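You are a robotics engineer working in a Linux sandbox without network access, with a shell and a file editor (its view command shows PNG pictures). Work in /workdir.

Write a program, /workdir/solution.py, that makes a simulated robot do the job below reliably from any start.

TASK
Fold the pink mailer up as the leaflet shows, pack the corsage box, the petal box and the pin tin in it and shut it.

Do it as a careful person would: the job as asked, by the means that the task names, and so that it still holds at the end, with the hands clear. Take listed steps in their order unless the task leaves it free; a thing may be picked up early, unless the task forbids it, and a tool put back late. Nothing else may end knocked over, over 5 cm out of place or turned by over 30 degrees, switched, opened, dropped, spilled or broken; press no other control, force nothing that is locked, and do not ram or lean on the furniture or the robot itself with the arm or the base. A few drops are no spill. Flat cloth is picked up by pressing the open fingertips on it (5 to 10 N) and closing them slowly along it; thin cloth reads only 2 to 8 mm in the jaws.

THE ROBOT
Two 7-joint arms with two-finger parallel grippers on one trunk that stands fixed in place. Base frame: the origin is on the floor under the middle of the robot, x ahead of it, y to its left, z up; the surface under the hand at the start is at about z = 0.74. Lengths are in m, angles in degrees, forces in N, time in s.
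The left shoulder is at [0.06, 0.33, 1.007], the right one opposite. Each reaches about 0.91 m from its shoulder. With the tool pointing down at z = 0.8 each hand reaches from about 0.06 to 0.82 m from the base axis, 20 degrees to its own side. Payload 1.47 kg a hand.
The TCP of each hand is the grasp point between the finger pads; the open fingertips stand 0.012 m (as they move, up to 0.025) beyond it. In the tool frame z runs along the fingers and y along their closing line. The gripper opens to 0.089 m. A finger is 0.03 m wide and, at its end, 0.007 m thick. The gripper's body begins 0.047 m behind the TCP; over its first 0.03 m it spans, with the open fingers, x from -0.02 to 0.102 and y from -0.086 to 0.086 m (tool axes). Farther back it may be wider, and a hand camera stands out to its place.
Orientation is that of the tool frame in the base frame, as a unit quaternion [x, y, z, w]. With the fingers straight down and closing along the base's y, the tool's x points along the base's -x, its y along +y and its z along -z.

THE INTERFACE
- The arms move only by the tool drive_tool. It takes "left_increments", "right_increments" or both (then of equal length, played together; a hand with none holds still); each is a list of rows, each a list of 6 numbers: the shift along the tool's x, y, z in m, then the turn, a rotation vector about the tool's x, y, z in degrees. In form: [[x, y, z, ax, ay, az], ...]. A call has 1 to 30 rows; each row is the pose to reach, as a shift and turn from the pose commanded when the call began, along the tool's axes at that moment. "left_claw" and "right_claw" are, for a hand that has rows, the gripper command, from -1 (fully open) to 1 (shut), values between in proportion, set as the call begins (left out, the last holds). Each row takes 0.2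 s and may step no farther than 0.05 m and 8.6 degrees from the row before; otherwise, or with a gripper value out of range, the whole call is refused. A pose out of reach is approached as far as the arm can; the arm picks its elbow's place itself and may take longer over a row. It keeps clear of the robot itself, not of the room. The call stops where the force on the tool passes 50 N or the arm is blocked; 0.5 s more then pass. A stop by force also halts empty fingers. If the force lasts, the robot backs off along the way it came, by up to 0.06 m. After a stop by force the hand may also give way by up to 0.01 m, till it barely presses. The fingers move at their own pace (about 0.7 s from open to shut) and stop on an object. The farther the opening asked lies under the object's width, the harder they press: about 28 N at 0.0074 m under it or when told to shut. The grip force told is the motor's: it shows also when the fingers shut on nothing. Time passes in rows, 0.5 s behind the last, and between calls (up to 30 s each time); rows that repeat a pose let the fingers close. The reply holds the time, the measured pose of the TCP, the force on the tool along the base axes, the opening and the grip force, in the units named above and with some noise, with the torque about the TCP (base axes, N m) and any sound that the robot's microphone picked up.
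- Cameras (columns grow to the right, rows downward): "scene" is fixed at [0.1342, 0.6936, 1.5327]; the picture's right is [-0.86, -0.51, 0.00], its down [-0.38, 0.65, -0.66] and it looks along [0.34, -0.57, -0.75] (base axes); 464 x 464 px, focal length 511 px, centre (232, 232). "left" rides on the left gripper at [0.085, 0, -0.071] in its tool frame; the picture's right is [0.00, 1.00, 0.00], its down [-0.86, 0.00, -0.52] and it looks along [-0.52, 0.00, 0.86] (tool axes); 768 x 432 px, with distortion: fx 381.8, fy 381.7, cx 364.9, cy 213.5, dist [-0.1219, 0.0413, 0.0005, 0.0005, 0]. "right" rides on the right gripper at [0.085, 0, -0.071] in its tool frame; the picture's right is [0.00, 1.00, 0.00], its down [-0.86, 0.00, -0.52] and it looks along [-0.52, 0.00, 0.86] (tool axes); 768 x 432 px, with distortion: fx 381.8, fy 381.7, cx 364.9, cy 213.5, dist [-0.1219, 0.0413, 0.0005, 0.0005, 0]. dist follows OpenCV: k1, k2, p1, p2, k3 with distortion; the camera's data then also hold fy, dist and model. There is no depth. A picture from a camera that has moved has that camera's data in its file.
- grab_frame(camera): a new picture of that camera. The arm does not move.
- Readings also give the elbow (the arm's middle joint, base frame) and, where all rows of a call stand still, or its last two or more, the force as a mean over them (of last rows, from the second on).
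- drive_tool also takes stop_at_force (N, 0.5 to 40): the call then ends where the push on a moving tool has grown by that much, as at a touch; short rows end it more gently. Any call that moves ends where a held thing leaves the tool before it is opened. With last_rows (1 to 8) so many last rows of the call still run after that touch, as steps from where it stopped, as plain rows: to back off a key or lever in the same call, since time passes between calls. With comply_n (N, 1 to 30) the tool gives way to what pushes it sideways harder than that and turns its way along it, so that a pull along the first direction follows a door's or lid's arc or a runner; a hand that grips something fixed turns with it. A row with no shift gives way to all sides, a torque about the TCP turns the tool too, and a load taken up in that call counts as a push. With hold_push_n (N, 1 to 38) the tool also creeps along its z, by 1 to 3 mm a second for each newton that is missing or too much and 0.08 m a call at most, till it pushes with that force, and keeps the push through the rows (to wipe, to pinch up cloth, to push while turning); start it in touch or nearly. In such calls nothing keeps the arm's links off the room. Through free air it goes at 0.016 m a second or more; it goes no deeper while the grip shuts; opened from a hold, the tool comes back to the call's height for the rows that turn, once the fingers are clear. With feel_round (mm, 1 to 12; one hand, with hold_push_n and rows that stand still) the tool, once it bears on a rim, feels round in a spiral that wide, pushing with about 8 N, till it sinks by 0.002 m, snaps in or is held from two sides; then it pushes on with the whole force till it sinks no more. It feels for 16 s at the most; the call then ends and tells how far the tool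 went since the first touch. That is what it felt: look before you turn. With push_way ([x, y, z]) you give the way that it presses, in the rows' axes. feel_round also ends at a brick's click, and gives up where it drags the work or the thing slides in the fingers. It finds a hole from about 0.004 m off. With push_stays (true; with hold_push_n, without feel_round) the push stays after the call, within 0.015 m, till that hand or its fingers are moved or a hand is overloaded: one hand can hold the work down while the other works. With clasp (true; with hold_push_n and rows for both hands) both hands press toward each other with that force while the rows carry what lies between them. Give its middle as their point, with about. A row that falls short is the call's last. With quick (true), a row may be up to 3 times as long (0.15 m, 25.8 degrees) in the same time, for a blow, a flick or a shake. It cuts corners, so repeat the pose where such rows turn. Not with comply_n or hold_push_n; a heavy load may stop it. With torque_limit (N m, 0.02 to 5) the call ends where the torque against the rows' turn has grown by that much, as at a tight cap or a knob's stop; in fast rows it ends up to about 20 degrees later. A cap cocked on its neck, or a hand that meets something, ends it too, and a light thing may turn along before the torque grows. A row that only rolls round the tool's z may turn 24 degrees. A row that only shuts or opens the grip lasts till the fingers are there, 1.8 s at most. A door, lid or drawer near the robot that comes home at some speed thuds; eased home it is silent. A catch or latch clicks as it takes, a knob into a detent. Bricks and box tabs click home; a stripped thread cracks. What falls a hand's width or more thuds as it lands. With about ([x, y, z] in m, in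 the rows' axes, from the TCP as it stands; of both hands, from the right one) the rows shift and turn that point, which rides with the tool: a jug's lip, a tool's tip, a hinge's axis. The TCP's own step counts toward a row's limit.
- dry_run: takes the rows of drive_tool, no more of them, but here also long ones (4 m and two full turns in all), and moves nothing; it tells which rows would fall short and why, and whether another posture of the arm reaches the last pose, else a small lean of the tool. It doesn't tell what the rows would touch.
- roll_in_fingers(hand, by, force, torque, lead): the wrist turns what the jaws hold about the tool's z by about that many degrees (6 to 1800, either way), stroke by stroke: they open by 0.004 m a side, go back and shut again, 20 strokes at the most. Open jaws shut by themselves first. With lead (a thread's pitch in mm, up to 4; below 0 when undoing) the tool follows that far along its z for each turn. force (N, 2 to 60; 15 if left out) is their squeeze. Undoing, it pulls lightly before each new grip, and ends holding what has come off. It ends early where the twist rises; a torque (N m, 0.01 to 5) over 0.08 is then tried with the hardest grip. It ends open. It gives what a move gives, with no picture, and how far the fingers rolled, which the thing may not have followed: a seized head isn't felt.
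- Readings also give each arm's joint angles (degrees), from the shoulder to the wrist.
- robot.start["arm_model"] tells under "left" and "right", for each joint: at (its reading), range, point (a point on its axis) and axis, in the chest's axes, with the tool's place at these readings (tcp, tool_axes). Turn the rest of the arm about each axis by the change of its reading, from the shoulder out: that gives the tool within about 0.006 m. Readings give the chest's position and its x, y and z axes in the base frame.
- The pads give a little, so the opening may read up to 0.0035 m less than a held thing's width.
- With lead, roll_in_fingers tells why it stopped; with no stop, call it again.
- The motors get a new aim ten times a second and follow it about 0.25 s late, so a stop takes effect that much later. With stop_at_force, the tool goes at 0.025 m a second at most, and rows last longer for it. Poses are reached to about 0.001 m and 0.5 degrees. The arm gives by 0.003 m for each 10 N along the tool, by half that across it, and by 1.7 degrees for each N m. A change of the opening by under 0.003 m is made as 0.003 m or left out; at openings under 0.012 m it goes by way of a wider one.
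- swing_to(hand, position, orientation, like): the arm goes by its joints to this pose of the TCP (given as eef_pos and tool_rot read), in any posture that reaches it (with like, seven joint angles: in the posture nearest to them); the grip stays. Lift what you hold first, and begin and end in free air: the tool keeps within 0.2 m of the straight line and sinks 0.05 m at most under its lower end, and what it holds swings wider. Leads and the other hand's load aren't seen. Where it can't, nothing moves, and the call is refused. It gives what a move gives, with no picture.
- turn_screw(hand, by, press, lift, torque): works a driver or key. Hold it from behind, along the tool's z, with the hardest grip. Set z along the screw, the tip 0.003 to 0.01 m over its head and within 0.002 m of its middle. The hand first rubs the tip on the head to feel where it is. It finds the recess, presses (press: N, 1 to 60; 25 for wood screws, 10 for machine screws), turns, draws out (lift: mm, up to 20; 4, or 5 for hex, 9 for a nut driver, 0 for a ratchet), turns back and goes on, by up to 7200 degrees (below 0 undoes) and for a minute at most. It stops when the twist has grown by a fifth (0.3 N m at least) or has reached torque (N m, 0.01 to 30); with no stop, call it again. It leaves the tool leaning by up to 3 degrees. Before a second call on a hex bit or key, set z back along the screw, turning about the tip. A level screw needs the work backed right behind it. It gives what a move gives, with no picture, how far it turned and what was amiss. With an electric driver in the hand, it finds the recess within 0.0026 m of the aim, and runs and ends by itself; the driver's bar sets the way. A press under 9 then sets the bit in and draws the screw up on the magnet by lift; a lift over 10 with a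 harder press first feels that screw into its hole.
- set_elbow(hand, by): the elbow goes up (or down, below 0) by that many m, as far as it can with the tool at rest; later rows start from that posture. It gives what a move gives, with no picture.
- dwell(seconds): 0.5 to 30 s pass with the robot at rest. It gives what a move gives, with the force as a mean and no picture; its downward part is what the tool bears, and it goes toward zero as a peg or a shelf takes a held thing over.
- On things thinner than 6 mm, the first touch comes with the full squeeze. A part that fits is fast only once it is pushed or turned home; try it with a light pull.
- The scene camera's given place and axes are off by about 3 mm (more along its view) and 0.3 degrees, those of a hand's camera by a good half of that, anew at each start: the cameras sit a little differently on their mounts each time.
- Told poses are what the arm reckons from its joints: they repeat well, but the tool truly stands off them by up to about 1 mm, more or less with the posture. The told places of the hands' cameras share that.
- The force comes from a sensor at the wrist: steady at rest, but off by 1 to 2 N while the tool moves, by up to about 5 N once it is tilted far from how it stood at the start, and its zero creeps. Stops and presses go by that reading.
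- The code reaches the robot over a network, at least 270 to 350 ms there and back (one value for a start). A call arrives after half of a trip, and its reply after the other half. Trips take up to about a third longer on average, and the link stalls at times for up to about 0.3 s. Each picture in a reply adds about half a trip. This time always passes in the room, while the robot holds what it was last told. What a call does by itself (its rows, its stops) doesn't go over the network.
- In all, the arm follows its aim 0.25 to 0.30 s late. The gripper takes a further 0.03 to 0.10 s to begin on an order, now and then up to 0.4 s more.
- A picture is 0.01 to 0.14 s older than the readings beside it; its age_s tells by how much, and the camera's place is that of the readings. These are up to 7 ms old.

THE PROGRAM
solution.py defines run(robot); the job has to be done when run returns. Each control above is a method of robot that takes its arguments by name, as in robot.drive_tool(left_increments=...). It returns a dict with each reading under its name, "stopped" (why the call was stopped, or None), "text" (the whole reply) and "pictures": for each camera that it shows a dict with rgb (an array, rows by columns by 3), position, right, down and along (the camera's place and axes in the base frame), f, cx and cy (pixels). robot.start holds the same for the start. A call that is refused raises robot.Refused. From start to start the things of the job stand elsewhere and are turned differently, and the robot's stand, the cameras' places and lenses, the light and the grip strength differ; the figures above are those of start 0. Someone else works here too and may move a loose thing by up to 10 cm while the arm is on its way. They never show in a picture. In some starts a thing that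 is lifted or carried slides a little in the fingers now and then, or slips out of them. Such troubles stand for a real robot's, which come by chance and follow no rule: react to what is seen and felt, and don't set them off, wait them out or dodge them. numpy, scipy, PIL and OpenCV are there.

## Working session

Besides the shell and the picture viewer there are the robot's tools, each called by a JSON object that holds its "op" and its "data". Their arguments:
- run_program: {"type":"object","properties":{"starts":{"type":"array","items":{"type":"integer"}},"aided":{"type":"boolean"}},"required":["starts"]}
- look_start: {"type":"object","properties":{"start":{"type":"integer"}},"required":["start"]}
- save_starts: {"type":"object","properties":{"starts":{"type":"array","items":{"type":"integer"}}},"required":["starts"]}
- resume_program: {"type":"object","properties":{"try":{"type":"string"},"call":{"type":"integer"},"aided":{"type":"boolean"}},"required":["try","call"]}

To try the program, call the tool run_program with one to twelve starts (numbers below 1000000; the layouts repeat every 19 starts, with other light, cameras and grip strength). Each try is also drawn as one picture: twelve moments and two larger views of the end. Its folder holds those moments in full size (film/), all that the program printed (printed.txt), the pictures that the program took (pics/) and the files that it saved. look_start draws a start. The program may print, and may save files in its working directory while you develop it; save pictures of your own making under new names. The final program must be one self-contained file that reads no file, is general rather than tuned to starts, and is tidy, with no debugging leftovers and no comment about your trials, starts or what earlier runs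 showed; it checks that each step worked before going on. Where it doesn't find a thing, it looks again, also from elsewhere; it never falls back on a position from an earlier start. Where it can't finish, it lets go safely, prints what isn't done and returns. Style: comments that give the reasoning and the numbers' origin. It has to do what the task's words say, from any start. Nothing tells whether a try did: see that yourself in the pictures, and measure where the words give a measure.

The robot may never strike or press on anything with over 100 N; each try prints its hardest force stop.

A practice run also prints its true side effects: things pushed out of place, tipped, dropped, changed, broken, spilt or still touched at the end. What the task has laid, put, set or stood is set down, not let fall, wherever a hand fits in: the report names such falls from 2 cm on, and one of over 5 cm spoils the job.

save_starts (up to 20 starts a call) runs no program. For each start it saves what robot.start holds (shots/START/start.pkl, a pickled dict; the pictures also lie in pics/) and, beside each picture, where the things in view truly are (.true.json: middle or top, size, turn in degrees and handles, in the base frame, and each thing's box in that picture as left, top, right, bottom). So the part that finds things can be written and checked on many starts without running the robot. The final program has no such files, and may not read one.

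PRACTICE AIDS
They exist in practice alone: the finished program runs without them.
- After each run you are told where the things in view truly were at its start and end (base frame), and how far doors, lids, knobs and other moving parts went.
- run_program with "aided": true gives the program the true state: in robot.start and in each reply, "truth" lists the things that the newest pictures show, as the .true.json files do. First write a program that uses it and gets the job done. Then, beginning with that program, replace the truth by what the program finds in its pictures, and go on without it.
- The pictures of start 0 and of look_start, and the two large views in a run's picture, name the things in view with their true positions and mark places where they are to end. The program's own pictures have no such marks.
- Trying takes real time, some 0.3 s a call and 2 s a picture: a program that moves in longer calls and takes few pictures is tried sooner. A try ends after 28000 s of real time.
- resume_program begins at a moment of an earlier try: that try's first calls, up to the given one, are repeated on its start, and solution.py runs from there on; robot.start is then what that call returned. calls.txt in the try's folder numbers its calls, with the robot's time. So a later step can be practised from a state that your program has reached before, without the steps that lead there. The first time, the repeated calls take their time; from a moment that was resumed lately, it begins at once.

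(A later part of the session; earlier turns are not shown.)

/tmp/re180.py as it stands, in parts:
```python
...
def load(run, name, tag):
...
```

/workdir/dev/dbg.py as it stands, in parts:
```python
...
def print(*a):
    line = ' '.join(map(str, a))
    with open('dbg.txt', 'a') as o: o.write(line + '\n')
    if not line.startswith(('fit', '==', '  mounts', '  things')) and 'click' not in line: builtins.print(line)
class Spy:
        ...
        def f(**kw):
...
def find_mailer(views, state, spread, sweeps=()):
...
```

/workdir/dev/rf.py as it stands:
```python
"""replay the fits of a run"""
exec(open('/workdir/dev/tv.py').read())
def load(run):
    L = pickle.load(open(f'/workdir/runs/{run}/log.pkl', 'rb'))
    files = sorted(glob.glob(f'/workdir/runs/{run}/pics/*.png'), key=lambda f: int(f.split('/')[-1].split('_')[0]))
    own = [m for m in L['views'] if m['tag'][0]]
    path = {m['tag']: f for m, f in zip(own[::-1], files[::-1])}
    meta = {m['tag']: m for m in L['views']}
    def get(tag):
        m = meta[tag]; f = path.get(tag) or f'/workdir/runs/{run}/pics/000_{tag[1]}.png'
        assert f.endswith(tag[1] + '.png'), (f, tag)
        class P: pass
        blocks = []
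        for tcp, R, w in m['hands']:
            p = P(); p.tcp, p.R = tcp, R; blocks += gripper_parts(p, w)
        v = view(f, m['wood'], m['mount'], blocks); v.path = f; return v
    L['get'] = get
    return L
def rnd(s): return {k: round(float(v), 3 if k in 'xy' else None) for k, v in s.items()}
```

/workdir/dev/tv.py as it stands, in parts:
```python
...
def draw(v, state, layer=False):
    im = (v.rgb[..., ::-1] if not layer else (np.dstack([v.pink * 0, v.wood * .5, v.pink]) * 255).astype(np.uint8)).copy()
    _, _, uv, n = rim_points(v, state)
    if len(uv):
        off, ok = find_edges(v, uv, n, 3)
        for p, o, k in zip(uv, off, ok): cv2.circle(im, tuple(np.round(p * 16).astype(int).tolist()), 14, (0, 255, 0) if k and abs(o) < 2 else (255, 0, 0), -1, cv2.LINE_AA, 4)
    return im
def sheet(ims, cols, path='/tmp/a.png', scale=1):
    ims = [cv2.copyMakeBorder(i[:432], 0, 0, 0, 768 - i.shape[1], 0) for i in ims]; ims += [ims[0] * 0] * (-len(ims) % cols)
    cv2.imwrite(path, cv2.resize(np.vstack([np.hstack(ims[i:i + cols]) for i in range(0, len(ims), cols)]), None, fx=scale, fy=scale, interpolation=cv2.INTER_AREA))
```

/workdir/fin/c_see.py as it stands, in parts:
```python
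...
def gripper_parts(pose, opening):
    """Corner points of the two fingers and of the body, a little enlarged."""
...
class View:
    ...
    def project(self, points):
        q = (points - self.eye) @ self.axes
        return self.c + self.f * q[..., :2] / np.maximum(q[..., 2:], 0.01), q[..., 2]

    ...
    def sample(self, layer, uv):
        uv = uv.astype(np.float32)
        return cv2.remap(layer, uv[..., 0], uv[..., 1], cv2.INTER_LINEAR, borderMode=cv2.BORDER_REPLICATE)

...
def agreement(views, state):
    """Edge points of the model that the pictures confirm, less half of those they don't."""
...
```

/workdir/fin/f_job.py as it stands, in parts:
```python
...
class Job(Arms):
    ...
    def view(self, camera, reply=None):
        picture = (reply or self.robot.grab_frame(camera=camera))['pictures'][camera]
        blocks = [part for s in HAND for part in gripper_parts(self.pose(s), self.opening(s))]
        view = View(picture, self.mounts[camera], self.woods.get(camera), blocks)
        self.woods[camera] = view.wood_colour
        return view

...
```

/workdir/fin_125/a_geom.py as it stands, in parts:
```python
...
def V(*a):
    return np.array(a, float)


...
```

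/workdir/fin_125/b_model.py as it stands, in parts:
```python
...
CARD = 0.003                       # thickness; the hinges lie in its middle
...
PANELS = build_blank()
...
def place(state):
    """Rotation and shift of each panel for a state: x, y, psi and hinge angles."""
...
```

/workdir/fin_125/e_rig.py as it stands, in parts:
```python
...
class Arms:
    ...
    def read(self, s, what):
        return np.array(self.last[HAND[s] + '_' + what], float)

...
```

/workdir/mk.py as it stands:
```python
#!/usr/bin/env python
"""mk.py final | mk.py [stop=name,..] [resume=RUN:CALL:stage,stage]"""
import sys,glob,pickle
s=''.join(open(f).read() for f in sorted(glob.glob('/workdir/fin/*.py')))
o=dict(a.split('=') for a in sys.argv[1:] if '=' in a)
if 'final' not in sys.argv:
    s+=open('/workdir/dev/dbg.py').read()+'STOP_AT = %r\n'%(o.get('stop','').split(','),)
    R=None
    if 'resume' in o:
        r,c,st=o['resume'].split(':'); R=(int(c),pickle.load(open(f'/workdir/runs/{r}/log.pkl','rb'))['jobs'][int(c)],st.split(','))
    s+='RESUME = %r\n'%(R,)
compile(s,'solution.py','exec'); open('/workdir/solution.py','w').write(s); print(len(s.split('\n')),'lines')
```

```bash
cd /workdir; grep "== pack" runs/126_start187/dbg.txt; sed -n 222,262p runs/125_start187/calls.txt | tr '\n' ';'; grep -c . runs/126_start187/trace.txt; grep -A14 "^#2[23][0-9] " runs/126_start187/trace.txt | grep "^#" | sort -u | cut -c1-60 | head -24
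```

```text
== pack('corsage box',) #241 t=506
== pack('petal box',) #257 t=542
== pack('pin tin',) #273 t=581
222 460.3 s drive_tool;223 464.2 s drive_tool;224 468.0 s drive_tool;225 471.1 s drive_tool;226 472.8 s drive_tool;227 474.4 s drive_tool;228 476.1 s drive_tool;229 478.4 s drive_tool;230 481.7 s drive_tool;231 484.0 s drive_tool;232 489.0 s drive_tool;233 490.1 s drive_tool;234 493.7 s drive_tool;235 495.4 s swing_to;236 495.8 s grab_frame;237 496.4 s grab_frame;238 498.0 s drive_tool;239 500.3 s drive_tool;240 501.5 s drive_tool;241 504.4 s drive_tool;242 506.2 s swing_to;243 510.1 s drive_tool;244 510.5 s grab_frame;245 512.8 s drive_tool;246 515.5 s drive_tool;247 516.9 s drive_tool;248 519.0 s drive_tool;249 520.4 s drive_tool;250 524.2 s drive_tool;251 524.7 s grab_frame;252 525.2 s grab_frame;253 525.8 s grab_frame;254 529.5 s swing_to;255 530.8 s swing_to;256 531.2 s grab_frame;257 531.9 s grab_frame;258 534.9 s swing_to;259 536.1 s swing_to;260 539.0 s drive_tool;261 541.4 s drive_tool;262 541.8 s grab_frame;232
#220 t=457 pinch:832 | l [-62, 54, 52] F[1, -1, 0] w3.1 | r 
#221 t=458 hold:1005 | l [-62, 54, 52] F[-1, -1, 6] w2.8 | r
#222 t=462 roll_side:1487 | l [-62, 54, 52] F[1, -2, 6] w2.8
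#223 t=466 roll_side:1488 | l [-62, 54, 52] F[0, -2, 6] w2.8
#224 t=470 roll_side:1490 | l [-62, 54, 52] F[1, 0, 6] w2.8 
#225 t=473 roll_side:1492 | l [-62, 54, 52] F[0, 0, 7] w2.8 
#226 t=475 roll_side:1498 | l [-62, 55, 52] F[0, -1, 6] w2.8
#227 t=477 roll_side:1498 | l [-61, 55, 52] F[0, -3, 7] w2.8
#228 t=478 roll_side:1498 | l [-62, 55, 52] F[2, -4, 6] w2.8
#229 t=480 roll_side:1502 | l [-62, 54, 51] F[3, -3, 5] w3.1
#230 t=484 roll_side:1505 | l [-62, 55, 52] F[1, -3, 8] w2.8
#231 t=486 roll_side:1507 | l [-62, 55, 52] F[2, -1, 4] w2.8
#232 t=491 roll_side:1508 | l [-62, 55, 52] F[1, -1, 0] w2.8
#233 t=492 roll_side:1509 | l [-63, 54, 51] F[1, -1, -1] w2.
#234 t=496 travel:882 | l [-63, 54, 51] F[1, 0, 0] w2.8 | r 
#235 t=497 swing:845 | l [-62, 54, 51] F[0, -1, 0] w2.8 | r 
#238 t=500 hold:1005 | l [-62, 54, 54] F[1, 0, -1] w2.8 | r 
#239 t=502 shift:1031 | l [-61, 54, 54] F[1, 0, -1] w2.8 | r
#240 t=504 let_go:1012 | l [-61, 55, 57] F[1, -1, -1] w2.8 |
#241 t=506 let_go:1013 | l [-62, 53, 168] F[1, -1, 0] w30.1 
#242 t=509 swing:845 | l [-23, 238, 210] F[1, 0, -1] w30.1 |
#243 t=513 sight:1684 | l [-23, 238, 210] F[1, 0, -1] w30.1 
#245 t=516 pack:1729 | l [-23, 238, 210] F[1, 0, -1] w30.1 |
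#246 t=520 pack:1732 | l [-23, 238, 210] F[1, 0, -1] w30.1 |
```

```bash
cd /workdir; cat > /tmp/fixj.py <<'E'
import pickle
L = pickle.load(open('/workdir/runs/126_start187/log.pkl', 'rb')); print(list(L['jobs']))
E
python /tmp/fixj.py; python mk.py resume=126_start187:241:pack_things
```

```text
[0, 8, 38, 53, 70, 113, 136, 159, 168, 186, 193, 211, 241, 257, 273, 289]
2178 lines
```

{"op": "resume_program", "data": {"try": "125_start187", "call": 257, "aided": true}}

```text
start 187: the program ran to its end; ended at 661 s after 57 calls; force stops 0; side effects: none; picture: runs/127_start187/film.png
truly, at the start (base frame, m): pink mailer middle [0.447, 0.142, 0.741], turned -112.0 degrees; corsage box middle [0.571, -0.187, 0.756], turned -1.0 degrees; pink mailer inside top [0.45, 0.141, 0.743], turned -112.0 degrees; petal box middle [0.569, -0.272, 0.755], turned -1.0 degrees; pin tin middle [0.567, -0.357, 0.754], turned -1.0 degrees; pink mailer right inner wall middle [0.371, -0.047, 0.741], turned to 0.0 degrees (shut 90.0, open 0.0); order board middle [0.569, -0.272, 0.743], turned -1.0 degrees; pink mailer right wall top middle [0.384, -0.016, 0.741], turned to 0.0 degrees (shut 90.0, open 0.0); pink mailer front wall middle [0.361, 0.177, 0.741], turned to 0.0 degrees (shut 90.0, open 0.0); pink mailer right back ear middle [0.484, -0.01, 0.741], turned to 0.0 degrees (shut 90.0, open 0.0); pink mailer back wall middle [0.533, 0.107, 0.741], turned to -0.0 degrees (shut 90.0, open 0.0); pink mailer left outer wall middle [0.497, 0.267, 0.741], turned to 0.0 degrees (shut 90.0, open 0.0); pink mailer right outer wall middle [0.397, 0.017, 0.741], turned to 0.0 degrees (shut 90.0, open 0.0); pink mailer left front ear middle [0.409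, 0.294, 0.741], turned to -0.0 degrees (shut 90.0, open 0.0); pink mailer right lid wing middle [0.576, -0.034, 0.741], turned to 0.0 degrees (shut 90.0, open 0.0); pink mailer right front ear middle [0.314, 0.058, 0.741], turned to -0.0 degrees (shut 90.0, open 0.0)
truly, at the end (base frame, m): pink mailer middle [0.445, 0.201, 0.741], turned -90.0 degrees; corsage box middle [0.449, 0.25, 0.753], turned 178.0 degrees; pink mailer inside top [0.449, 0.201, 0.743], turned -90.0 degrees; petal box middle [0.447, 0.151, 0.752], turned -179.0 degrees; pin tin middle [0.436, 0.202, 0.751], turned -2.0 degrees; pink mailer lid middle [0.516, 0.201, 0.864], turned to -7.6 degrees (shut 90.0, open 0.0); pink mailer tuck flap middle [0.529, 0.201, 0.951], turned to 0.0 degrees (shut 90.0, open 0.0); pink mailer front wall middle [0.384, 0.201, 0.773], turned to 89.9 degrees (shut 90.0, open 0.0); pink mailer right wall top middle [0.445, 0.1, 0.804], turned to 90.9 degrees (shut 90.0, open 0.0); pink mailer left wall top middle [0.445, 0.301, 0.804], turned to 93.8 degrees (shut 90.0, open 0.0); pink mailer left lid wing middle [0.514, 0.316, 0.865], turned to 6.7 degrees (shut 90.0, open 0.0); pink mailer right lid wing middle [0.516, 0.085, 0.865], turned to 0.2 degrees (shut 90.0, open 0.0); pink mailer back wall middle [0.507, 0.201, 0.773], turned to 89.3 degrees (shut 90.0, open 0.0); pink mailer right inner wall middle [0.445, 0.104, 0.773], turned to 88.4 degrees (shut 90.0, open 0.0); pink mailer right front ear middle [0.411, 0.101, 0.772], turned to 89.5 degrees (shut 90.0, open 0.0); pink mailer left inner wall middle [0.445, 0.297, 0.773], turned to 85.6 degrees (shut 90.0, open 0.0)
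truly, parts that move: pink mailer right inner wall turns from 90 (shut) to 0 (open) degrees: 0 at the start, 0 to 109.6 on the way, 88.4 at the end; pink mailer right wall top turns from 90 (shut) to 0 (open) degrees: 0 at the start, 0 to 98.8 on the way, 90.9 at the end; pink mailer front wall turns from 90 (shut) to 0 (open) degrees: 0 at the start, 0 to 161.4 on the way, 89.9 at the end; pink mailer right back ear turns from 90 (shut) to 0 (open) degrees: 0 at the start, -41.2 to 154.2 on the way, 89.5 at the end; pink mailer back wall turns from 90 (shut) to 0 (open) degrees: -0 at the start, -0.2 to 163.1 on the way, 89.3 at the end; pink mailer left outer wall turns from 90 (shut) to 0 (open) degrees: 0 at the start, 0 to 90.4 on the way, 89.6 at the end; pink mailer right outer wall turns from 90 (shut) to 0 (open) degrees: 0 at the start, 0 to 90.4 on the way, 89.6 at the end; pink mailer left front ear turns from 90 (shut) to 0 (open) degrees: -0 at the start, -78.8 to 162 on the way, 89.5 at the end
packing the corsage box: trying again
done
```

```bash
cd /workdir; cat runs/127_start187/dbg.txt | cut -c1-200; grep "^#" runs/127_start187/trace.txt | head -16 | cut -d'|' -f1,3; ls runs/127_start187/pics/*right.png | tail -9
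```

```text
== pack('corsage box',) #241 t=0
== push_clear('corsage box',) #246 t=539
  things [('pet', [128.0, -474.0], [127.0, -473.0, 15.0]), ('pin', [128.0, -557.0], [125.0, -558.0, 14.0]), ('cor', [32.0, -415.0], [31.0, -415.0, 10.0])]
packing the corsage box: trying again
== pack('corsage box',) #250 t=551
fit #259 q=0.94 n=147 err 0.4 -1.6 -0.2 LT 90/94 LI 90/86
fit #266 q=0.86 n=305 err 0.6 -1.7 -0.2 LT 90/94 LI 90/86
  things [('pet', [127.0, -472.0], [127.0, -473.0, 15.0]), ('pin', [128.0, -556.0], [125.0, -558.0, 14.0]), ('cor', [6.0, 49.0], [5.0, 47.0, 13.0])]
== pack('petal box',) #266 t=584
fit #275 q=0.95 n=147 err 0.3 -1.8 -0.2 LT 90/94 LI 90/86
fit #282 q=0.86 n=304 err 0.5 -1.8 -0.2 LT 90/94 LI 90/86
  things [('pin', [125.0, -558.0], [125.0, -558.0, 14.0]), ('cor', [6.0, 49.0], [5.0, 47.0, 13.0]), ('pet', [1.0, -48.0], [1.0, -50.0, 12.0])]
== pack('pin tin',) #282 t=623
fit #291 q=0.94 n=147 err 0.5 -1.8 -0.1 LT 90/94 LI 90/86
fit #298 q=0.86 n=298 err 0.9 -1.8 0.2 LT 90/94 LI 90/86
  things [('cor', [8.0, 50.0], [4.0, 49.0, 13.0]), ('pet', [0.0, -48.0], [2.0, -50.0, 12.0]), ('pin', [-9.0, 3.0], [-9.0, 1.0, 11.0])]
done
#242 t=533 swing:845 | r [-17, -244, 240] F[1, -1, 0] w82.2 
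#243 t=537 sight:1684 | r [127, -390, 162] F[1, 0, 1] w78.7 
#245 t=539 sight:1684 | r [119, -418, 163] F[1, 0, 1] w78.7 
#247 t=541 push_clear:1644 | r [187, -421, 70] F[1, 0, 2] w13.9 
#248 t=544 push_clear:1645 | r [186, -421, 35] F[1, 0, 1] w13.9 
#249 t=549 push_clear:1647 | r [86, -418, 34] F[1, 0, 1] w13.9 
#250 t=551 push_clear:1650 | r [94, -418, 135] F[1, 0, 1] w13.9 
#251 t=552 swing:845 | r [94, -418, 135] F[1, 0, 1] w13.9 
#252 t=554 sight:1684 | r [30, -416, 163] F[1, 0, 1] w80.0 
#254 t=556 pack:1729 | r [32, -416, 62] F[1, 0, 1] w70.1 
#255 t=560 pack:1732 | r [32, -416, 20] F[1, 0, 1] w70.1 
#256 t=562 pack:1739 | r [32, -416, 28] F[1, 0, 1] w70.1 
#257 t=564 pack:1740 | r [32, -416, 28] F[1, 0, 1] w49.3 
#258 t=570 pack:1761 | r [-31, -255, 152] F[1, -1, 1] w49.3 
#260 t=575 pack:1768 | r [4, 42, 55] F[1, 0, 1] w49.3 
#261 t=578 pack:1774 | r [4, 43, 36] F[1, 0, 1] w49.3 
runs/127_start187/pics/300_right.png
runs/127_start187/pics/303_right.png
runs/127_start187/pics/305_right.png
runs/127_start187/pics/313_right.png
runs/127_start187/pics/326_right.png
runs/127_start187/pics/330_right.png
runs/127_start187/pics/343_right.png
runs/127_start187/pics/347_right.png
runs/127_start187/pics/360_right.png
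```

```bash
cd /workdir; python mk.py resume=126_start187:257:put_pet_135_-506_8,pack_things
```

```text
2178 lines
```

{"op": "resume_program", "data": {"try": "126_start187", "call": 257, "aided": true}}

```text
start 187: the program ran to its end; ended at 717 s after 74 calls; force stops 0; side effects: none; picture: runs/128_start187/film.png
truly, at the start (base frame, m): pink mailer middle [0.447, 0.142, 0.741], turned -112.0 degrees; corsage box middle [0.571, -0.187, 0.756], turned -1.0 degrees; pink mailer inside top [0.45, 0.141, 0.743], turned -112.0 degrees; petal box middle [0.569, -0.272, 0.755], turned -1.0 degrees; pin tin middle [0.567, -0.357, 0.754], turned -1.0 degrees; pink mailer right inner wall middle [0.371, -0.047, 0.741], turned to 0.0 degrees (shut 90.0, open 0.0); order board middle [0.569, -0.272, 0.743], turned -1.0 degrees; pink mailer right wall top middle [0.384, -0.016, 0.741], turned to 0.0 degrees (shut 90.0, open 0.0); pink mailer front wall middle [0.361, 0.177, 0.741], turned to 0.0 degrees (shut 90.0, open 0.0); pink mailer right back ear middle [0.484, -0.01, 0.741], turned to 0.0 degrees (shut 90.0, open 0.0); pink mailer back wall middle [0.533, 0.107, 0.741], turned to -0.0 degrees (shut 90.0, open 0.0); pink mailer left outer wall middle [0.497, 0.267, 0.741], turned to 0.0 degrees (shut 90.0, open 0.0); pink mailer right outer wall middle [0.397, 0.017, 0.741], turned to 0.0 degrees (shut 90.0, open 0.0); pink mailer left front ear middle [0.409, 0.294, 0.741], turned to -0.0 degrees (shut 90.0, open 0.0); pink mailer right lid wing middle [0.576, -0.034, 0.741], turned to 0.0 degrees (shut 90.0, open 0.0); pink mailer right front ear middle [0.314, 0.058, 0.741], turned to -0.0 degrees (shut 90.0, open 0.0)
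truly, at the end (base frame, m): pink mailer middle [0.444, 0.202, 0.741], turned -90.0 degrees; corsage box middle [0.446, 0.25, 0.753], turned 179.0 degrees; pink mailer inside top [0.448, 0.202, 0.743], turned -90.0 degrees; petal box middle [0.445, 0.151, 0.752], turned -180.0 degrees; pin tin middle [0.436, 0.202, 0.751], turned -1.0 degrees; pink mailer lid middle [0.517, 0.202, 0.863], turned to -9.9 degrees (shut 90.0, open 0.0); pink mailer tuck flap middle [0.533, 0.202, 0.95], turned to 0.0 degrees (shut 90.0, open 0.0); pink mailer front wall middle [0.382, 0.202, 0.773], turned to 89.9 degrees (shut 90.0, open 0.0); pink mailer right wall top middle [0.443, 0.102, 0.804], turned to 91.2 degrees (shut 90.0, open 0.0); pink mailer left wall top middle [0.444, 0.302, 0.804], turned to 93.8 degrees (shut 90.0, open 0.0); pink mailer right lid wing middle [0.517, 0.086, 0.864], turned to 0.1 degrees (shut 90.0, open 0.0); pink mailer left lid wing middle [0.515, 0.317, 0.865], turned to 6.8 degrees (shut 90.0, open 0.0); pink mailer back wall middle [0.506, 0.202, 0.773], turned to 89.3 degrees (shut 90.0, open 0.0); pink mailer right inner wall middle [0.443, 0.106, 0.773], turned to 88.1 degrees (shut 90.0, open 0.0); pink mailer right front ear middle [0.409, 0.102, 0.772], turned to 89.5 degrees (shut 90.0, open 0.0); pink mailer left inner wall middle [0.444, 0.298, 0.773], turned to 85.6 degrees (shut 90.0, open 0.0)
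truly, parts that move: pink mailer right inner wall turns from 90 (shut) to 0 (open) degrees: 0 at the start, 0 to 109.7 on the way, 88.1 at the end; pink mailer right wall top turns from 90 (shut) to 0 (open) degrees: 0 at the start, 0 to 99 on the way, 91.2 at the end; pink mailer front wall turns from 90 (shut) to 0 (open) degrees: 0 at the start, 0 to 161.3 on the way, 89.9 at the end; pink mailer right back ear turns from 90 (shut) to 0 (open) degrees: 0 at the start, -42.8 to 155.5 on the way, 89.5 at the end; pink mailer back wall turns from 90 (shut) to 0 (open) degrees: -0 at the start, -0.1 to 163.2 on the way, 89.3 at the end; pink mailer left outer wall turns from 90 (shut) to 0 (open) degrees: 0 at the start, 0 to 90.4 on the way, 89.6 at the end; pink mailer right outer wall turns from 90 (shut) to 0 (open) degrees: 0 at the start, -0.2 to 90.4 on the way, 89.6 at the end; pink mailer left front ear turns from 90 (shut) to 0 (open) degrees: -0 at the start, -78.6 to 163.1 on the way, 89.5 at the end
packing the petal box: dropped for the test; looking again
packing the petal box: trying again
packing the petal box: trying again
done
```

```bash
cd /workdir; grep -v "^fit" runs/128_start187/dbg.txt | cut -c1-200
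```

```text
== pack('petal box',) #257 t=0
== DROPPED petal box
packing the petal box: dropped for the test; looking again
packing the petal box: trying again
== pack('petal box',) #283 t=612
== hunt('petal box',) #285 t=618
== push_clear('petal box',) #295 t=635
  things [('pin', [122.0, -560.0], [125.0, -559.0, 14.0]), ('cor', [4.0, 49.0], [1.0, 47.0, 13.0]), ('pet', [46.0, -521.0], [47.0, -521.0, 13.0])]
packing the petal box: trying again
== pack('petal box',) #299 t=647
  things [('pin', [122.0, -559.0], [125.0, -559.0, 14.0]), ('cor', [4.0, 49.0], [1.0, 47.0, 13.0]), ('pet', [1.0, -49.0], [1.0, -51.0, 12.0])]
== pack('pin tin',) #315 t=679
  things [('cor', [3.0, 50.0], [2.0, 48.0, 13.0]), ('pet', [1.0, -49.0], [1.0, -51.0, 12.0]), ('pin', [-8.0, 3.0], [-8.0, 0.0, 11.0])]
done
```

```bash
cd /workdir; python mk.py final; cp solution.py solution_128.py; cp -r fin fin_128; grep -h "^fit" runs/0[6-9]*/dbg.txt runs/1*/dbg.txt | grep -oE "[LR][FB]E [-0-9]+/[-0-9]+" | awk -F'[ /]' '$3>70 && $3<110 {n[$1]++; if ($2<72) {m[$1]++; l[$1]=l[$1]" "$2"/"$3}} END {for (k in n) print k, n[k], m[k], l[k]}'; grep -c "ears: trying" runs/*/printed.txt | grep -v ":0" | tr '\n' ' '; python mk.py stop=raise_side
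```

```text
2059 lines
RFE 144  
LBE 78  
RBE 74  
LFE 82 2  63/86 63/86
runs/104_start155/printed.txt:1 runs/104_start157/printed.txt:1 runs/123_start168/printed.txt:2 runs/123_start177/printed.txt:1 runs/123_start178/printed.txt:1 runs/123_start182/printed.txt:1 runs/125_start195/printed.txt:2 2178 lines
```

{"op": "run_program", "data": {"starts": [195], "aided": true}}

```text
start 195: the program ran to its end; ended at 309 s after 162 calls; force stops 0; side effects: none; picture: runs/129_start195/film.png
truly, at the start (base frame, m): pink mailer middle [0.473, 0.147, 0.741], turned -62.0 degrees; corsage box middle [0.603, -0.161, 0.756], turned -25.0 degrees; pink mailer inside top [0.477, 0.149, 0.743], turned -62.0 degrees; petal box middle [0.567, -0.239, 0.755], turned -25.0 degrees; pin tin middle [0.532, -0.316, 0.754], turned -25.0 degrees; pink mailer front wall middle [0.391, 0.103, 0.741], turned to 0.0 degrees (shut 90.0, open 0.0); pink mailer back wall middle [0.555, 0.191, 0.741], turned to -0.0 degrees (shut 90.0, open 0.0); pink mailer right outer wall middle [0.537, 0.028, 0.741], turned to 0.0 degrees (shut 90.0, open 0.0); pink mailer right front ear middle [0.452, -0.008, 0.741], turned to -0.0 degrees (shut 90.0, open 0.0); pink mailer left outer wall middle [0.41, 0.266, 0.741], turned to 0.0 degrees (shut 90.0, open 0.0); pink mailer left front ear middle [0.332, 0.216, 0.741], turned to -0.0 degrees (shut 90.0, open 0.0); pink mailer right wall top middle [0.553, -0.003, 0.741], turned to 0.0 degrees (shut 90.0, open 0.0); pink mailer left wall top middle [0.393, 0.297, 0.741], turned to 0.0 degrees (shut 90.0, open 0.0); pink mailer right back ear middle [0.614, 0.078, 0.741], turned to 0.0 degrees (shut 90.0, open 0.0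); pink mailer left back ear middle [0.494, 0.303, 0.741], turned to 0.0 degrees (shut 90.0, open 0.0); pink mailer right inner wall middle [0.57, -0.033, 0.741], turned to 0.0 degrees (shut 90.0, open 0.0)
truly, at the end (base frame, m): pink mailer middle [0.483, 0.198, 0.741], turned -90.0 degrees; corsage box middle [0.603, -0.161, 0.756], turned -25.0 degrees; pink mailer inside top [0.487, 0.198, 0.743], turned -90.0 degrees; petal box middle [0.567, -0.239, 0.755], turned -25.0 degrees; pin tin middle [0.532, -0.316, 0.754], turned -25.0 degrees; pink mailer left lid wing middle [0.571, 0.313, 0.863], turned to 6.7 degrees (shut 90.0, open 0.0); pink mailer tuck flap middle [0.6, 0.198, 0.944], turned to -0.0 degrees (shut 90.0, open 0.0); pink mailer left front ear middle [0.449, 0.301, 0.772], turned to 84.8 degrees (shut 90.0, open 0.0); pink mailer lid middle [0.573, 0.198, 0.861], turned to -9.0 degrees (shut 90.0, open 0.0); pink mailer front wall middle [0.421, 0.199, 0.773], turned to 89.6 degrees (shut 90.0, open 0.0); pink mailer left back ear middle [0.522, 0.301, 0.776], turned to 84.2 degrees (shut 90.0, open 0.0); pink mailer right lid wing middle [0.572, 0.083, 0.862], turned to 0.8 degrees (shut 90.0, open 0.0); pink mailer left outer wall middle [0.483, 0.333, 0.742], turned to 0.1 degrees (shut 90.0, open 0.0); pink mailer back wall middle [0.549, 0.198, 0.773], turned to 81.0 degrees (shut 90.0, open 0.0); pink mailer left wall top middle [0.483, 0.368, 0.742], turned to 0.1 degrees (shut 90.0, open 0.0); pink mailer right inner wall middle [0.482, -0.006, 0.742], turned to 0.1 degrees (shut 90.0, open 0.0)
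truly, parts that move: pink mailer front wall turns from 90 (shut) to 0 (open) degrees: 0 at the start, 0 to 160.7 on the way, 89.6 at the end; pink mailer back wall turns from 90 (shut) to 0 (open) degrees: -0 at the start, -0.1 to 163.5 on the way, 81 at the end; pink mailer right outer wall turns from 90 (shut) to 0 (open) degrees: 0 at the start, -0.5 to 0.8 on the way, 0 at the end; pink mailer right front ear turns from 90 (shut) to 0 (open) degrees: -0 at the start, -76.2 to 165.6 on the way, 87.4 at the end; pink mailer left outer wall turns from 90 (shut) to 0 (open) degrees: 0 at the start, 0 to 1.2 on the way, 0.1 at the end; pink mailer left front ear turns from 90 (shut) to 0 (open) degrees: -0 at the start, -76.2 to 163 on the way, 84.8 at the end; pink mailer right wall top turns from 90 (shut) to 0 (open) degrees: 0 at the start, 0 to 0.6 on the way, 0.4 at the end; pink mailer left wall top turns from 90 (shut) to 0 (open) degrees: 0 at the start, 0 to 0.3 on the way, 0.1 at the end
Stopped: stop for the test. Not done: folding the mailer, packing, shutting the mailer.
```

```bash
cd /workdir; grep -A8 "fold_ears" runs/129_start195/dbg.txt | cut -c1-200
```

```text
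== fold_ears(1,) #112 t=211
fit #115 q=0.95 n=341 err -0.2 1.3 0.1
fit #135 q=0.91 n=164 err -0.2 1.4 0.3 LFE 82/85 LBE 83/84
== fold_ears(-1,) #135 t=254
fit #141 q=0.92 n=352 err 0.8 -0.2 -0.3 LFE 81/85
fit #158 q=0.96 n=192 err 1.7 0.3 -0.8 LFE 81/85 RFE 80/87 RBE 80/80
== raise_side(-1,) #158 t=298
Stopped: stop for the test. Not done: folding the mailer, packing, shutting the mailer.
```

```bash
cd /workdir; ls runs/129_start195/pics/*.png | xargs -n1 basename | tail -10 | tr '\n' ' '; echo; ls runs/125_start195/pics/*.png | xargs -n1 basename | awk -F_ '$1>125 && $1<225' | tr '\n' ' '; for r in 123_start177 123_start178 123_start182 123_start168 104_start155 104_start157; do echo; echo -n $r; grep ears runs/$r/printed.txt | tr '\n' ' '; done
```

```text
129_left.png 130_right.png 140_left.png 141_right.png 163_left.png 164_right.png 170_left.png 171_right.png 189_left.png 190_right.png 
126_left.png 127_right.png 129_left.png 130_right.png 140_left.png 141_right.png 163_left.png 164_right.png 177_left.png 178_right.png 187_left.png 188_right.png 194_left.png 195_right.png 213_left.png 214_right.png 223_left.png 224_right.png 
123_start177folding the right ears: trying again 
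123_start178folding the left ears: trying again 
123_start182folding the left ears: trying again 
123_start168folding the left ears: trying again folding the left ears: trying again 
104_start155folding the right ears: trying again 
104_start157folding the left ears: trying again 
```

```bash
cd /workdir; cat > /tmp/ear.py <<'E'
exec(open('/workdir/dev/rf.py').read())
L = load('129_start195'); f = [f for f in L['fits'] if f['tags'][-1][0] == 135][0]
meta = {m['tag']: m for m in L['views']}
def other(path, tag):
    m = meta[tag]
    class P: pass
    blocks = []
    for tcp, R, w in m['hands']:
        p = P(); p.tcp, p.R = tcp, R; blocks += gripper_parts(p, w)
    return view(path, m['wood'], m['mount'], blocks)
rows = []
for a, b in ((163, 164), (177, 178), (187, 188)):
    vs = [other('/workdir/runs/125_start195/pics/%d_%s.png' % (n, t[1]), t) for n, t in zip((a, b), f['tags'])]
    s, e, q, c = find_mailer(vs, f['state'], f['spread'], f['sweeps']); print(a, round(q, 2), c, rnd(s))
    base = agreement(vs, s)
    for k in ('L front ear', 'L back ear'): print(k, [round(agreement(vs, {**s, k: x}) - base) for x in range(-45, 115, 8)])
    rows += [draw(v, s) for v in vs]
sheet(rows, 2)
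E
python /tmp/ear.py
```

```text
163 0.97 181 {'x': 0.481, 'y': 0.199, 'psi': 1, 'front': 88, 'L front ear': 66, 'R front ear': -37, 'back': 83, 'L wing': 7, 'lid': -8, 'L back ear': 83, 'R back ear': -41}
L front ear [-29, -30, -29, -28, -29, -25, -13, -9, -15, -1, -3, -5, -5, -5, 0, -1, -3, -4, -5, -7]
L back ear [-43, -41, -39, -40, -39, -42, -35, -28, -23, -19, -19, -10, -11, -9, -7, -2, 0, 0, -1, -1]
177 0.95 178 {'x': 0.484, 'y': 0.198, 'psi': 2, 'front': 89, 'L front ear': 66, 'R front ear': -37, 'back': 83, 'L wing': 7, 'lid': -8, 'L back ear': 83, 'R back ear': -41}
L front ear [-28, -28, -27, -27, -28, -27, -11, -11, -16, -2, -4, -4, -5, -5, 0, -2, -3, -4, -5, -7]
L back ear [-43, -41, -39, -40, -39, -40, -34, -28, -22, -20, -18, -9, -11, -9, -7, -3, 0, 0, -1, -1]
187 0.96 180 {'x': 0.486, 'y': 0.197, 'psi': 2, 'front': 88, 'L front ear': 66, 'R front ear': -37, 'back': 83, 'L wing': 7, 'lid': -8, 'L back ear': 83, 'R back ear': -41}
L front ear [-28, -29, -28, -28, -29, -28, -12, -10, -17, -2, -4, -4, -5, -5, 0, -1, -2, -4, -5, -7]
L back ear [-43, -41, -40, -40, -39, -41, -35, -28, -23, -19, -19, -10, -11, -9, -7, -2, 0, 0, -1, -1]
```

View /tmp/a.png

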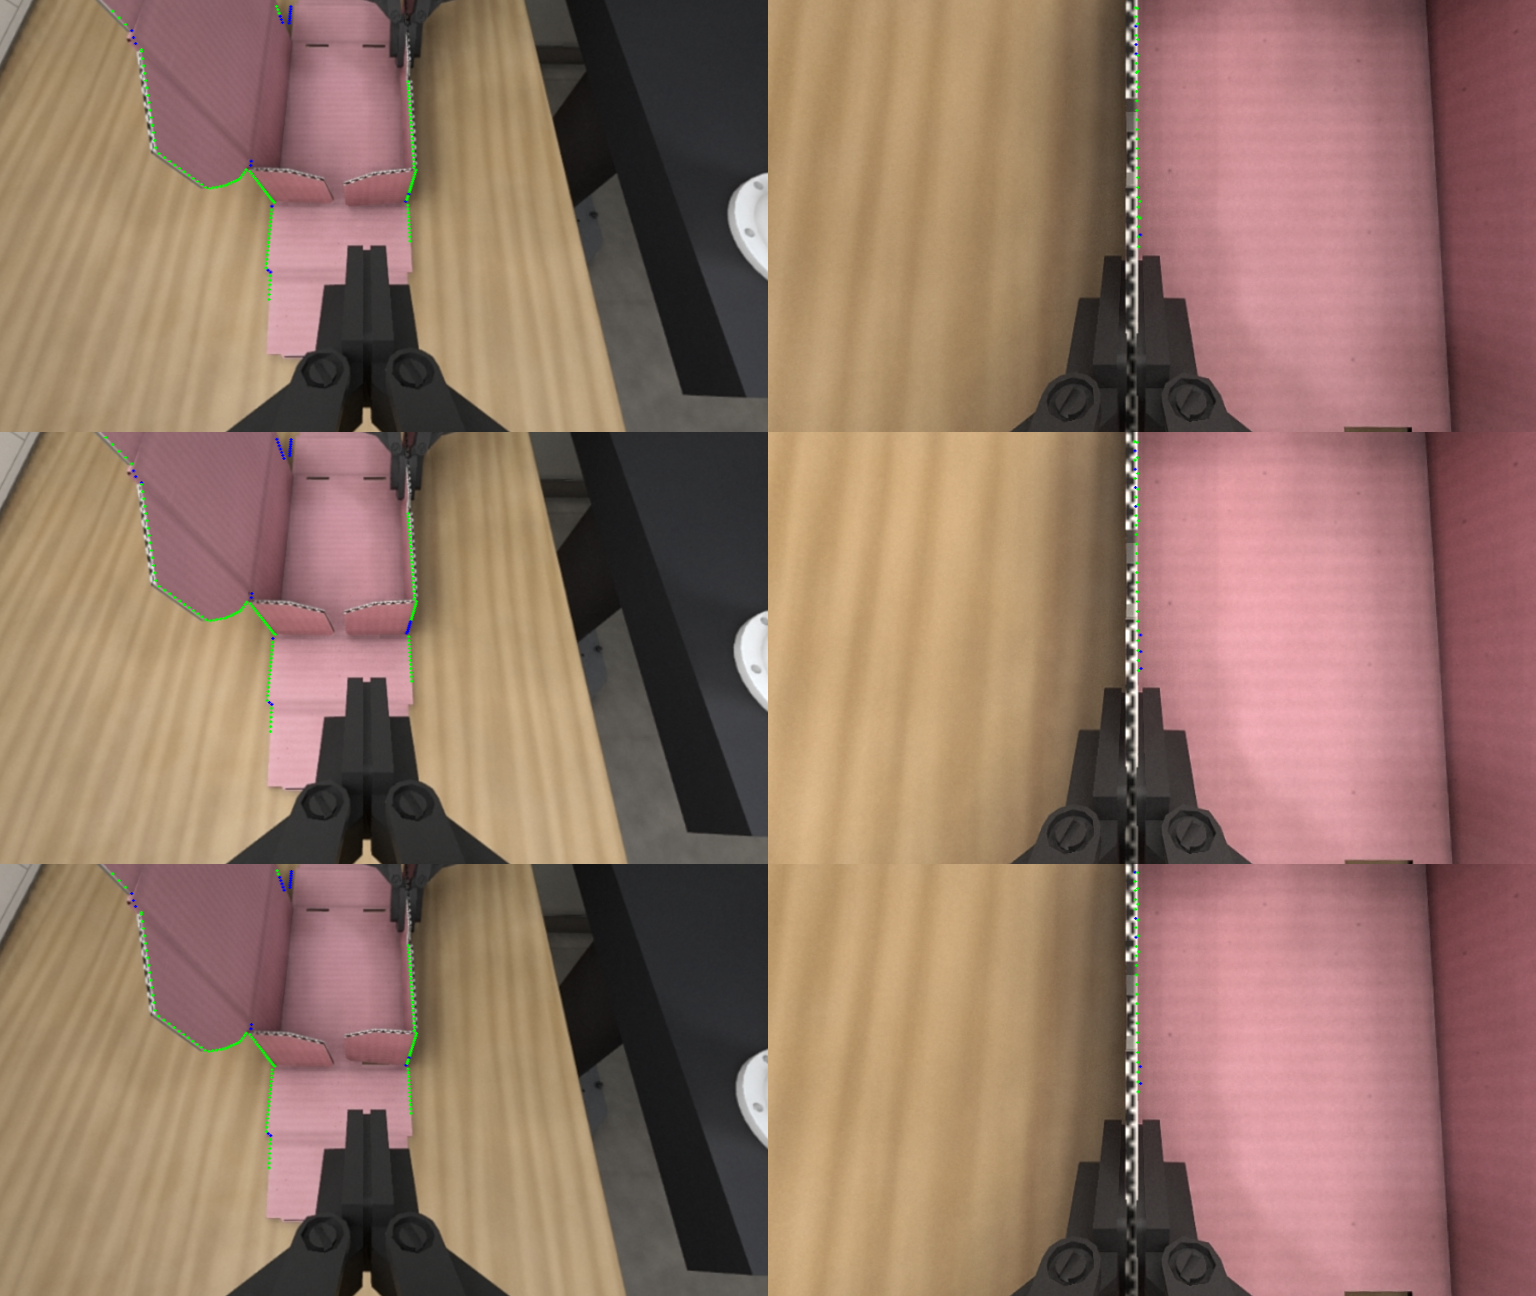

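```bash
cd /workdir; cat fin/b_model.py | sed -n 1,75p; cat > /tmp/ear2.py <<'E'
import sys, os
os.environ['OMP_NUM_THREADS'] = os.environ['OPENBLAS_NUM_THREADS'] = '1'
exec(open('/workdir/dev/rf.py').read())
cases = []
for r in sorted(glob.glob('/workdir/runs/*/log.pkl')):
    run = r.split('/')[-2]
    if int(run[:3]) < 58: continue
    try: L = load(run)
    except Exception: continue
    for f in L['fits']:
        sw = [k for c in f['sweeps'] for k in c[0]]
        if len(sw) == 2 and all('ear' in k for k in sw) and 'x' in f['truth']: cases.append((run, f['tags'][-1][0], sw))
pickle.dump(cases, open('/tmp/earcases.pkl', 'wb')); print(len(cases))
E
python /tmp/ear2.py
```

```text
# ---------------------------------------------------------------- the mailer as a model

CARD = 0.003                       # thickness; the hinges lie in its middle
LID_HINGE = V(0.0635, 0, 0.0645)   # in the mailer's axes, with the back wall up


class Panel:
    """One convex panel, given in mm as it lies in the flat blank."""

    def __init__(self, parent, hinge, axis, outline):
        self.parent, self.axis = parent, axis
        self.hinge = V(*hinge, 1.5) / 1000
        c = np.array(outline, float) / 1000
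        e = np.roll(c, -1, 0) - c
        n = np.c_[e[:, 1], -e[:, 0]] / np.linalg.norm(e, axis=1)[:, None]
        self.corners, self.normals = c, n * np.sign((c[0] - c.mean(0)) @ n[0])
        self.limits = (c * self.normals).sum(1)

    def holds(self, xy):
        return (xy @ self.normals.T <= self.limits).all(1)


def build_blank():
    """The panels, parents first. An angle is 0 when flat and 90 when folded up.
    The outlines are measured on pictures of the blank."""
    def rect(x0, x1, y0, y1):
        return [(x0, y0), (x1, y0), (x1, y1), (x0, y1)]

    flap = [(244.5, 87.7), (284, 87.7), (293, 83.5), (299, 77), (302.3, 67)]
    ear = [(64.5, 99.9), (64.5, 157.7), (107.5, 157.7), (121, 133), (123.3, 99.9)]
    wing = [(239, 92), (220, 146.4), (177, 146.4), (159, 134.8), (141, 119.7), (131, 105), (126.5, 92)]
    P = {'floor': Panel(None, (0, 0), None, rect(-61.5, 61.5, -103.2, 103.2)),
         'front': Panel('floor', (-61.5, 0), (0, 1, 0), rect(-125, -61.5, -99.9, 99.9)),
         'back': Panel('floor', (61.5, 0), (0, -1, 0), rect(61.5, 124.5, -99.9, 99.9)),
         'lid': Panel('back', (124.5, 0), (0, -1, 0), rect(124.5, 244.5, -92.5, 92.5)),
         'flap': Panel('lid', (244.5, 0), (0, -1, 0), flap + [(x, -y) for x, y in flap[::-1]])}
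    for s, n in SIDE.items():
        for name, parent, y0, outline in (
                ('front ear', 'front', 99.9, [(-x, y) for x, y in ear]),
                ('back ear', 'back', 99.9, ear),
                ('outer', 'floor', 103.2, rect(-63.4, 63.4, 103.2, 166.3)),
                ('top', n + ' outer', 166.3, rect(-59.2, 59.2, 166.3, 173.1)),
                ('inner', n + ' top', 173.1, [(-59.2, 173.1), (59.2, 173.1), (56.3, 234.7), (-56.3, 234.7)]),
                ('wing', 'lid', 92, wing)):
            P[n + ' ' + name] = Panel(parent, (0, s * y0), (s, 0, 0), [(x, s * y) for x, y in outline])

    # Every 4 mm along each outline: the point, its outward normal, and whether
    # it is a cut edge (those show the flutes in black and white) or a fold.
    for name, p in P.items():
        xy, out = [], []
        for a, b, n in zip(p.corners, np.roll(p.corners, -1, 0), p.normals):
            k = max(1, round(np.linalg.norm(b - a) / 0.004))
            xy += [a + (b - a) * (i + 0.5) / k for i in range(k)]
            out += [n] * k
        xy, out = np.array(xy), np.array(out)
        keep = np.hypot(xy[:, 0] + 0.125, xy[:, 1]) > 0.013           # not the thumb notch
        keep &= (abs(xy[:, 1]) < 0.234) | (abs(abs(xy[:, 0]) - 0.032) > 0.012)   # nor the tabs
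        p.rim, p.out = xy[keep], out[keep]
        p.cut = ~np.any([q.holds(p.rim + 0.0005 * p.out) for q in P.values() if q is not p], 0)
    return P


PANELS = build_blank()
BLANK = np.concatenate([p.rim for p in PANELS.values()])


def place(state):
    """Rotation and shift of each panel for a state: x, y, psi and hinge angles."""
    out = {'floor': (spin((0, 0, 1), state['psi']), V(state['x'], state['y'], TABLE))}
    for name, p in PANELS.items():
        if p.parent:
            R, t = out[p.parent]
            Q = spin(p.axis, state.get(name, 0))
88
```

```bash
cd /workdir; cat > /tmp/ear3.py <<'E'
exec(open('/workdir/dev/rf.py').read())
def stripe_score(view, state, name):
    p = PANELS[name]; R, t = place(state)[name]
    top = p.cut & (abs(p.rim[:, 0]) > 0.11)
    uv, _ = view.project(np.c_[p.rim[top], np.full(top.sum(), CARD / 2)] @ R.T + t)
    n = np.gradient(uv, axis=0)[:, ::-1] * (1, -1); n /= np.linalg.norm(n, axis=1)[:, None]
    a, mid, b = view.sample(view.pink, uv[:, None] + V(-5, 0, 5)[:, None] * n[:, None]).T
    return (np.minimum(a, b) - mid).mean()
cases = pickle.load(open('/tmp/earcases.pkl', 'rb')); Ls = {}; out = []
for run, n, sw in cases:
    L = Ls.get(run) or load(run); Ls = {run: L}
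    f = [f for f in L['fits'] if f['tags'][-1][0] == n][0]
    try: v = L['get'](f['tags'][0 if sw[0][0] == 'L' else 1])
    except Exception: continue
    s = f['fit'][0]
    for k in sw:
        A = np.arange(20, 115, 2); sc = np.array([stripe_score(v, {**s, k: a}, k) for a in A])
        out.append((run, k, f['truth'][k], s[k], A[sc.argmax()], sc.max(), sc[A < 60].max()))
o = np.array([x[2:] for x in out]); e = o[:, 2] - o[:, 0]
print(len(o), 'old err', np.percentile(o[:, 1] - o[:, 0], [0, 5, 50, 95, 100]), 'new', np.percentile(e, [0, 5, 50, 95, 100]), 'score', np.percentile(o[:, 3], [0, 5, 50, 100]), 'false', np.percentile(o[:, 4], [50, 95, 100]))
for x in out:
    if abs(x[4] - x[2]) > 8 or x[5] < 0.2 or x[2] < 76: print(x[:2], np.round(x[2:], 2))
E
python /tmp/ear3.py | head -40
```

```text
176 old err [-12.36  -6.25  -2.25   1.37   2.8 ] new [-5.   -3.45  0.3   2.4   5.4 ] score [0.26 0.43 0.56 0.73] false [-0.07 -0.01  0.02]
```

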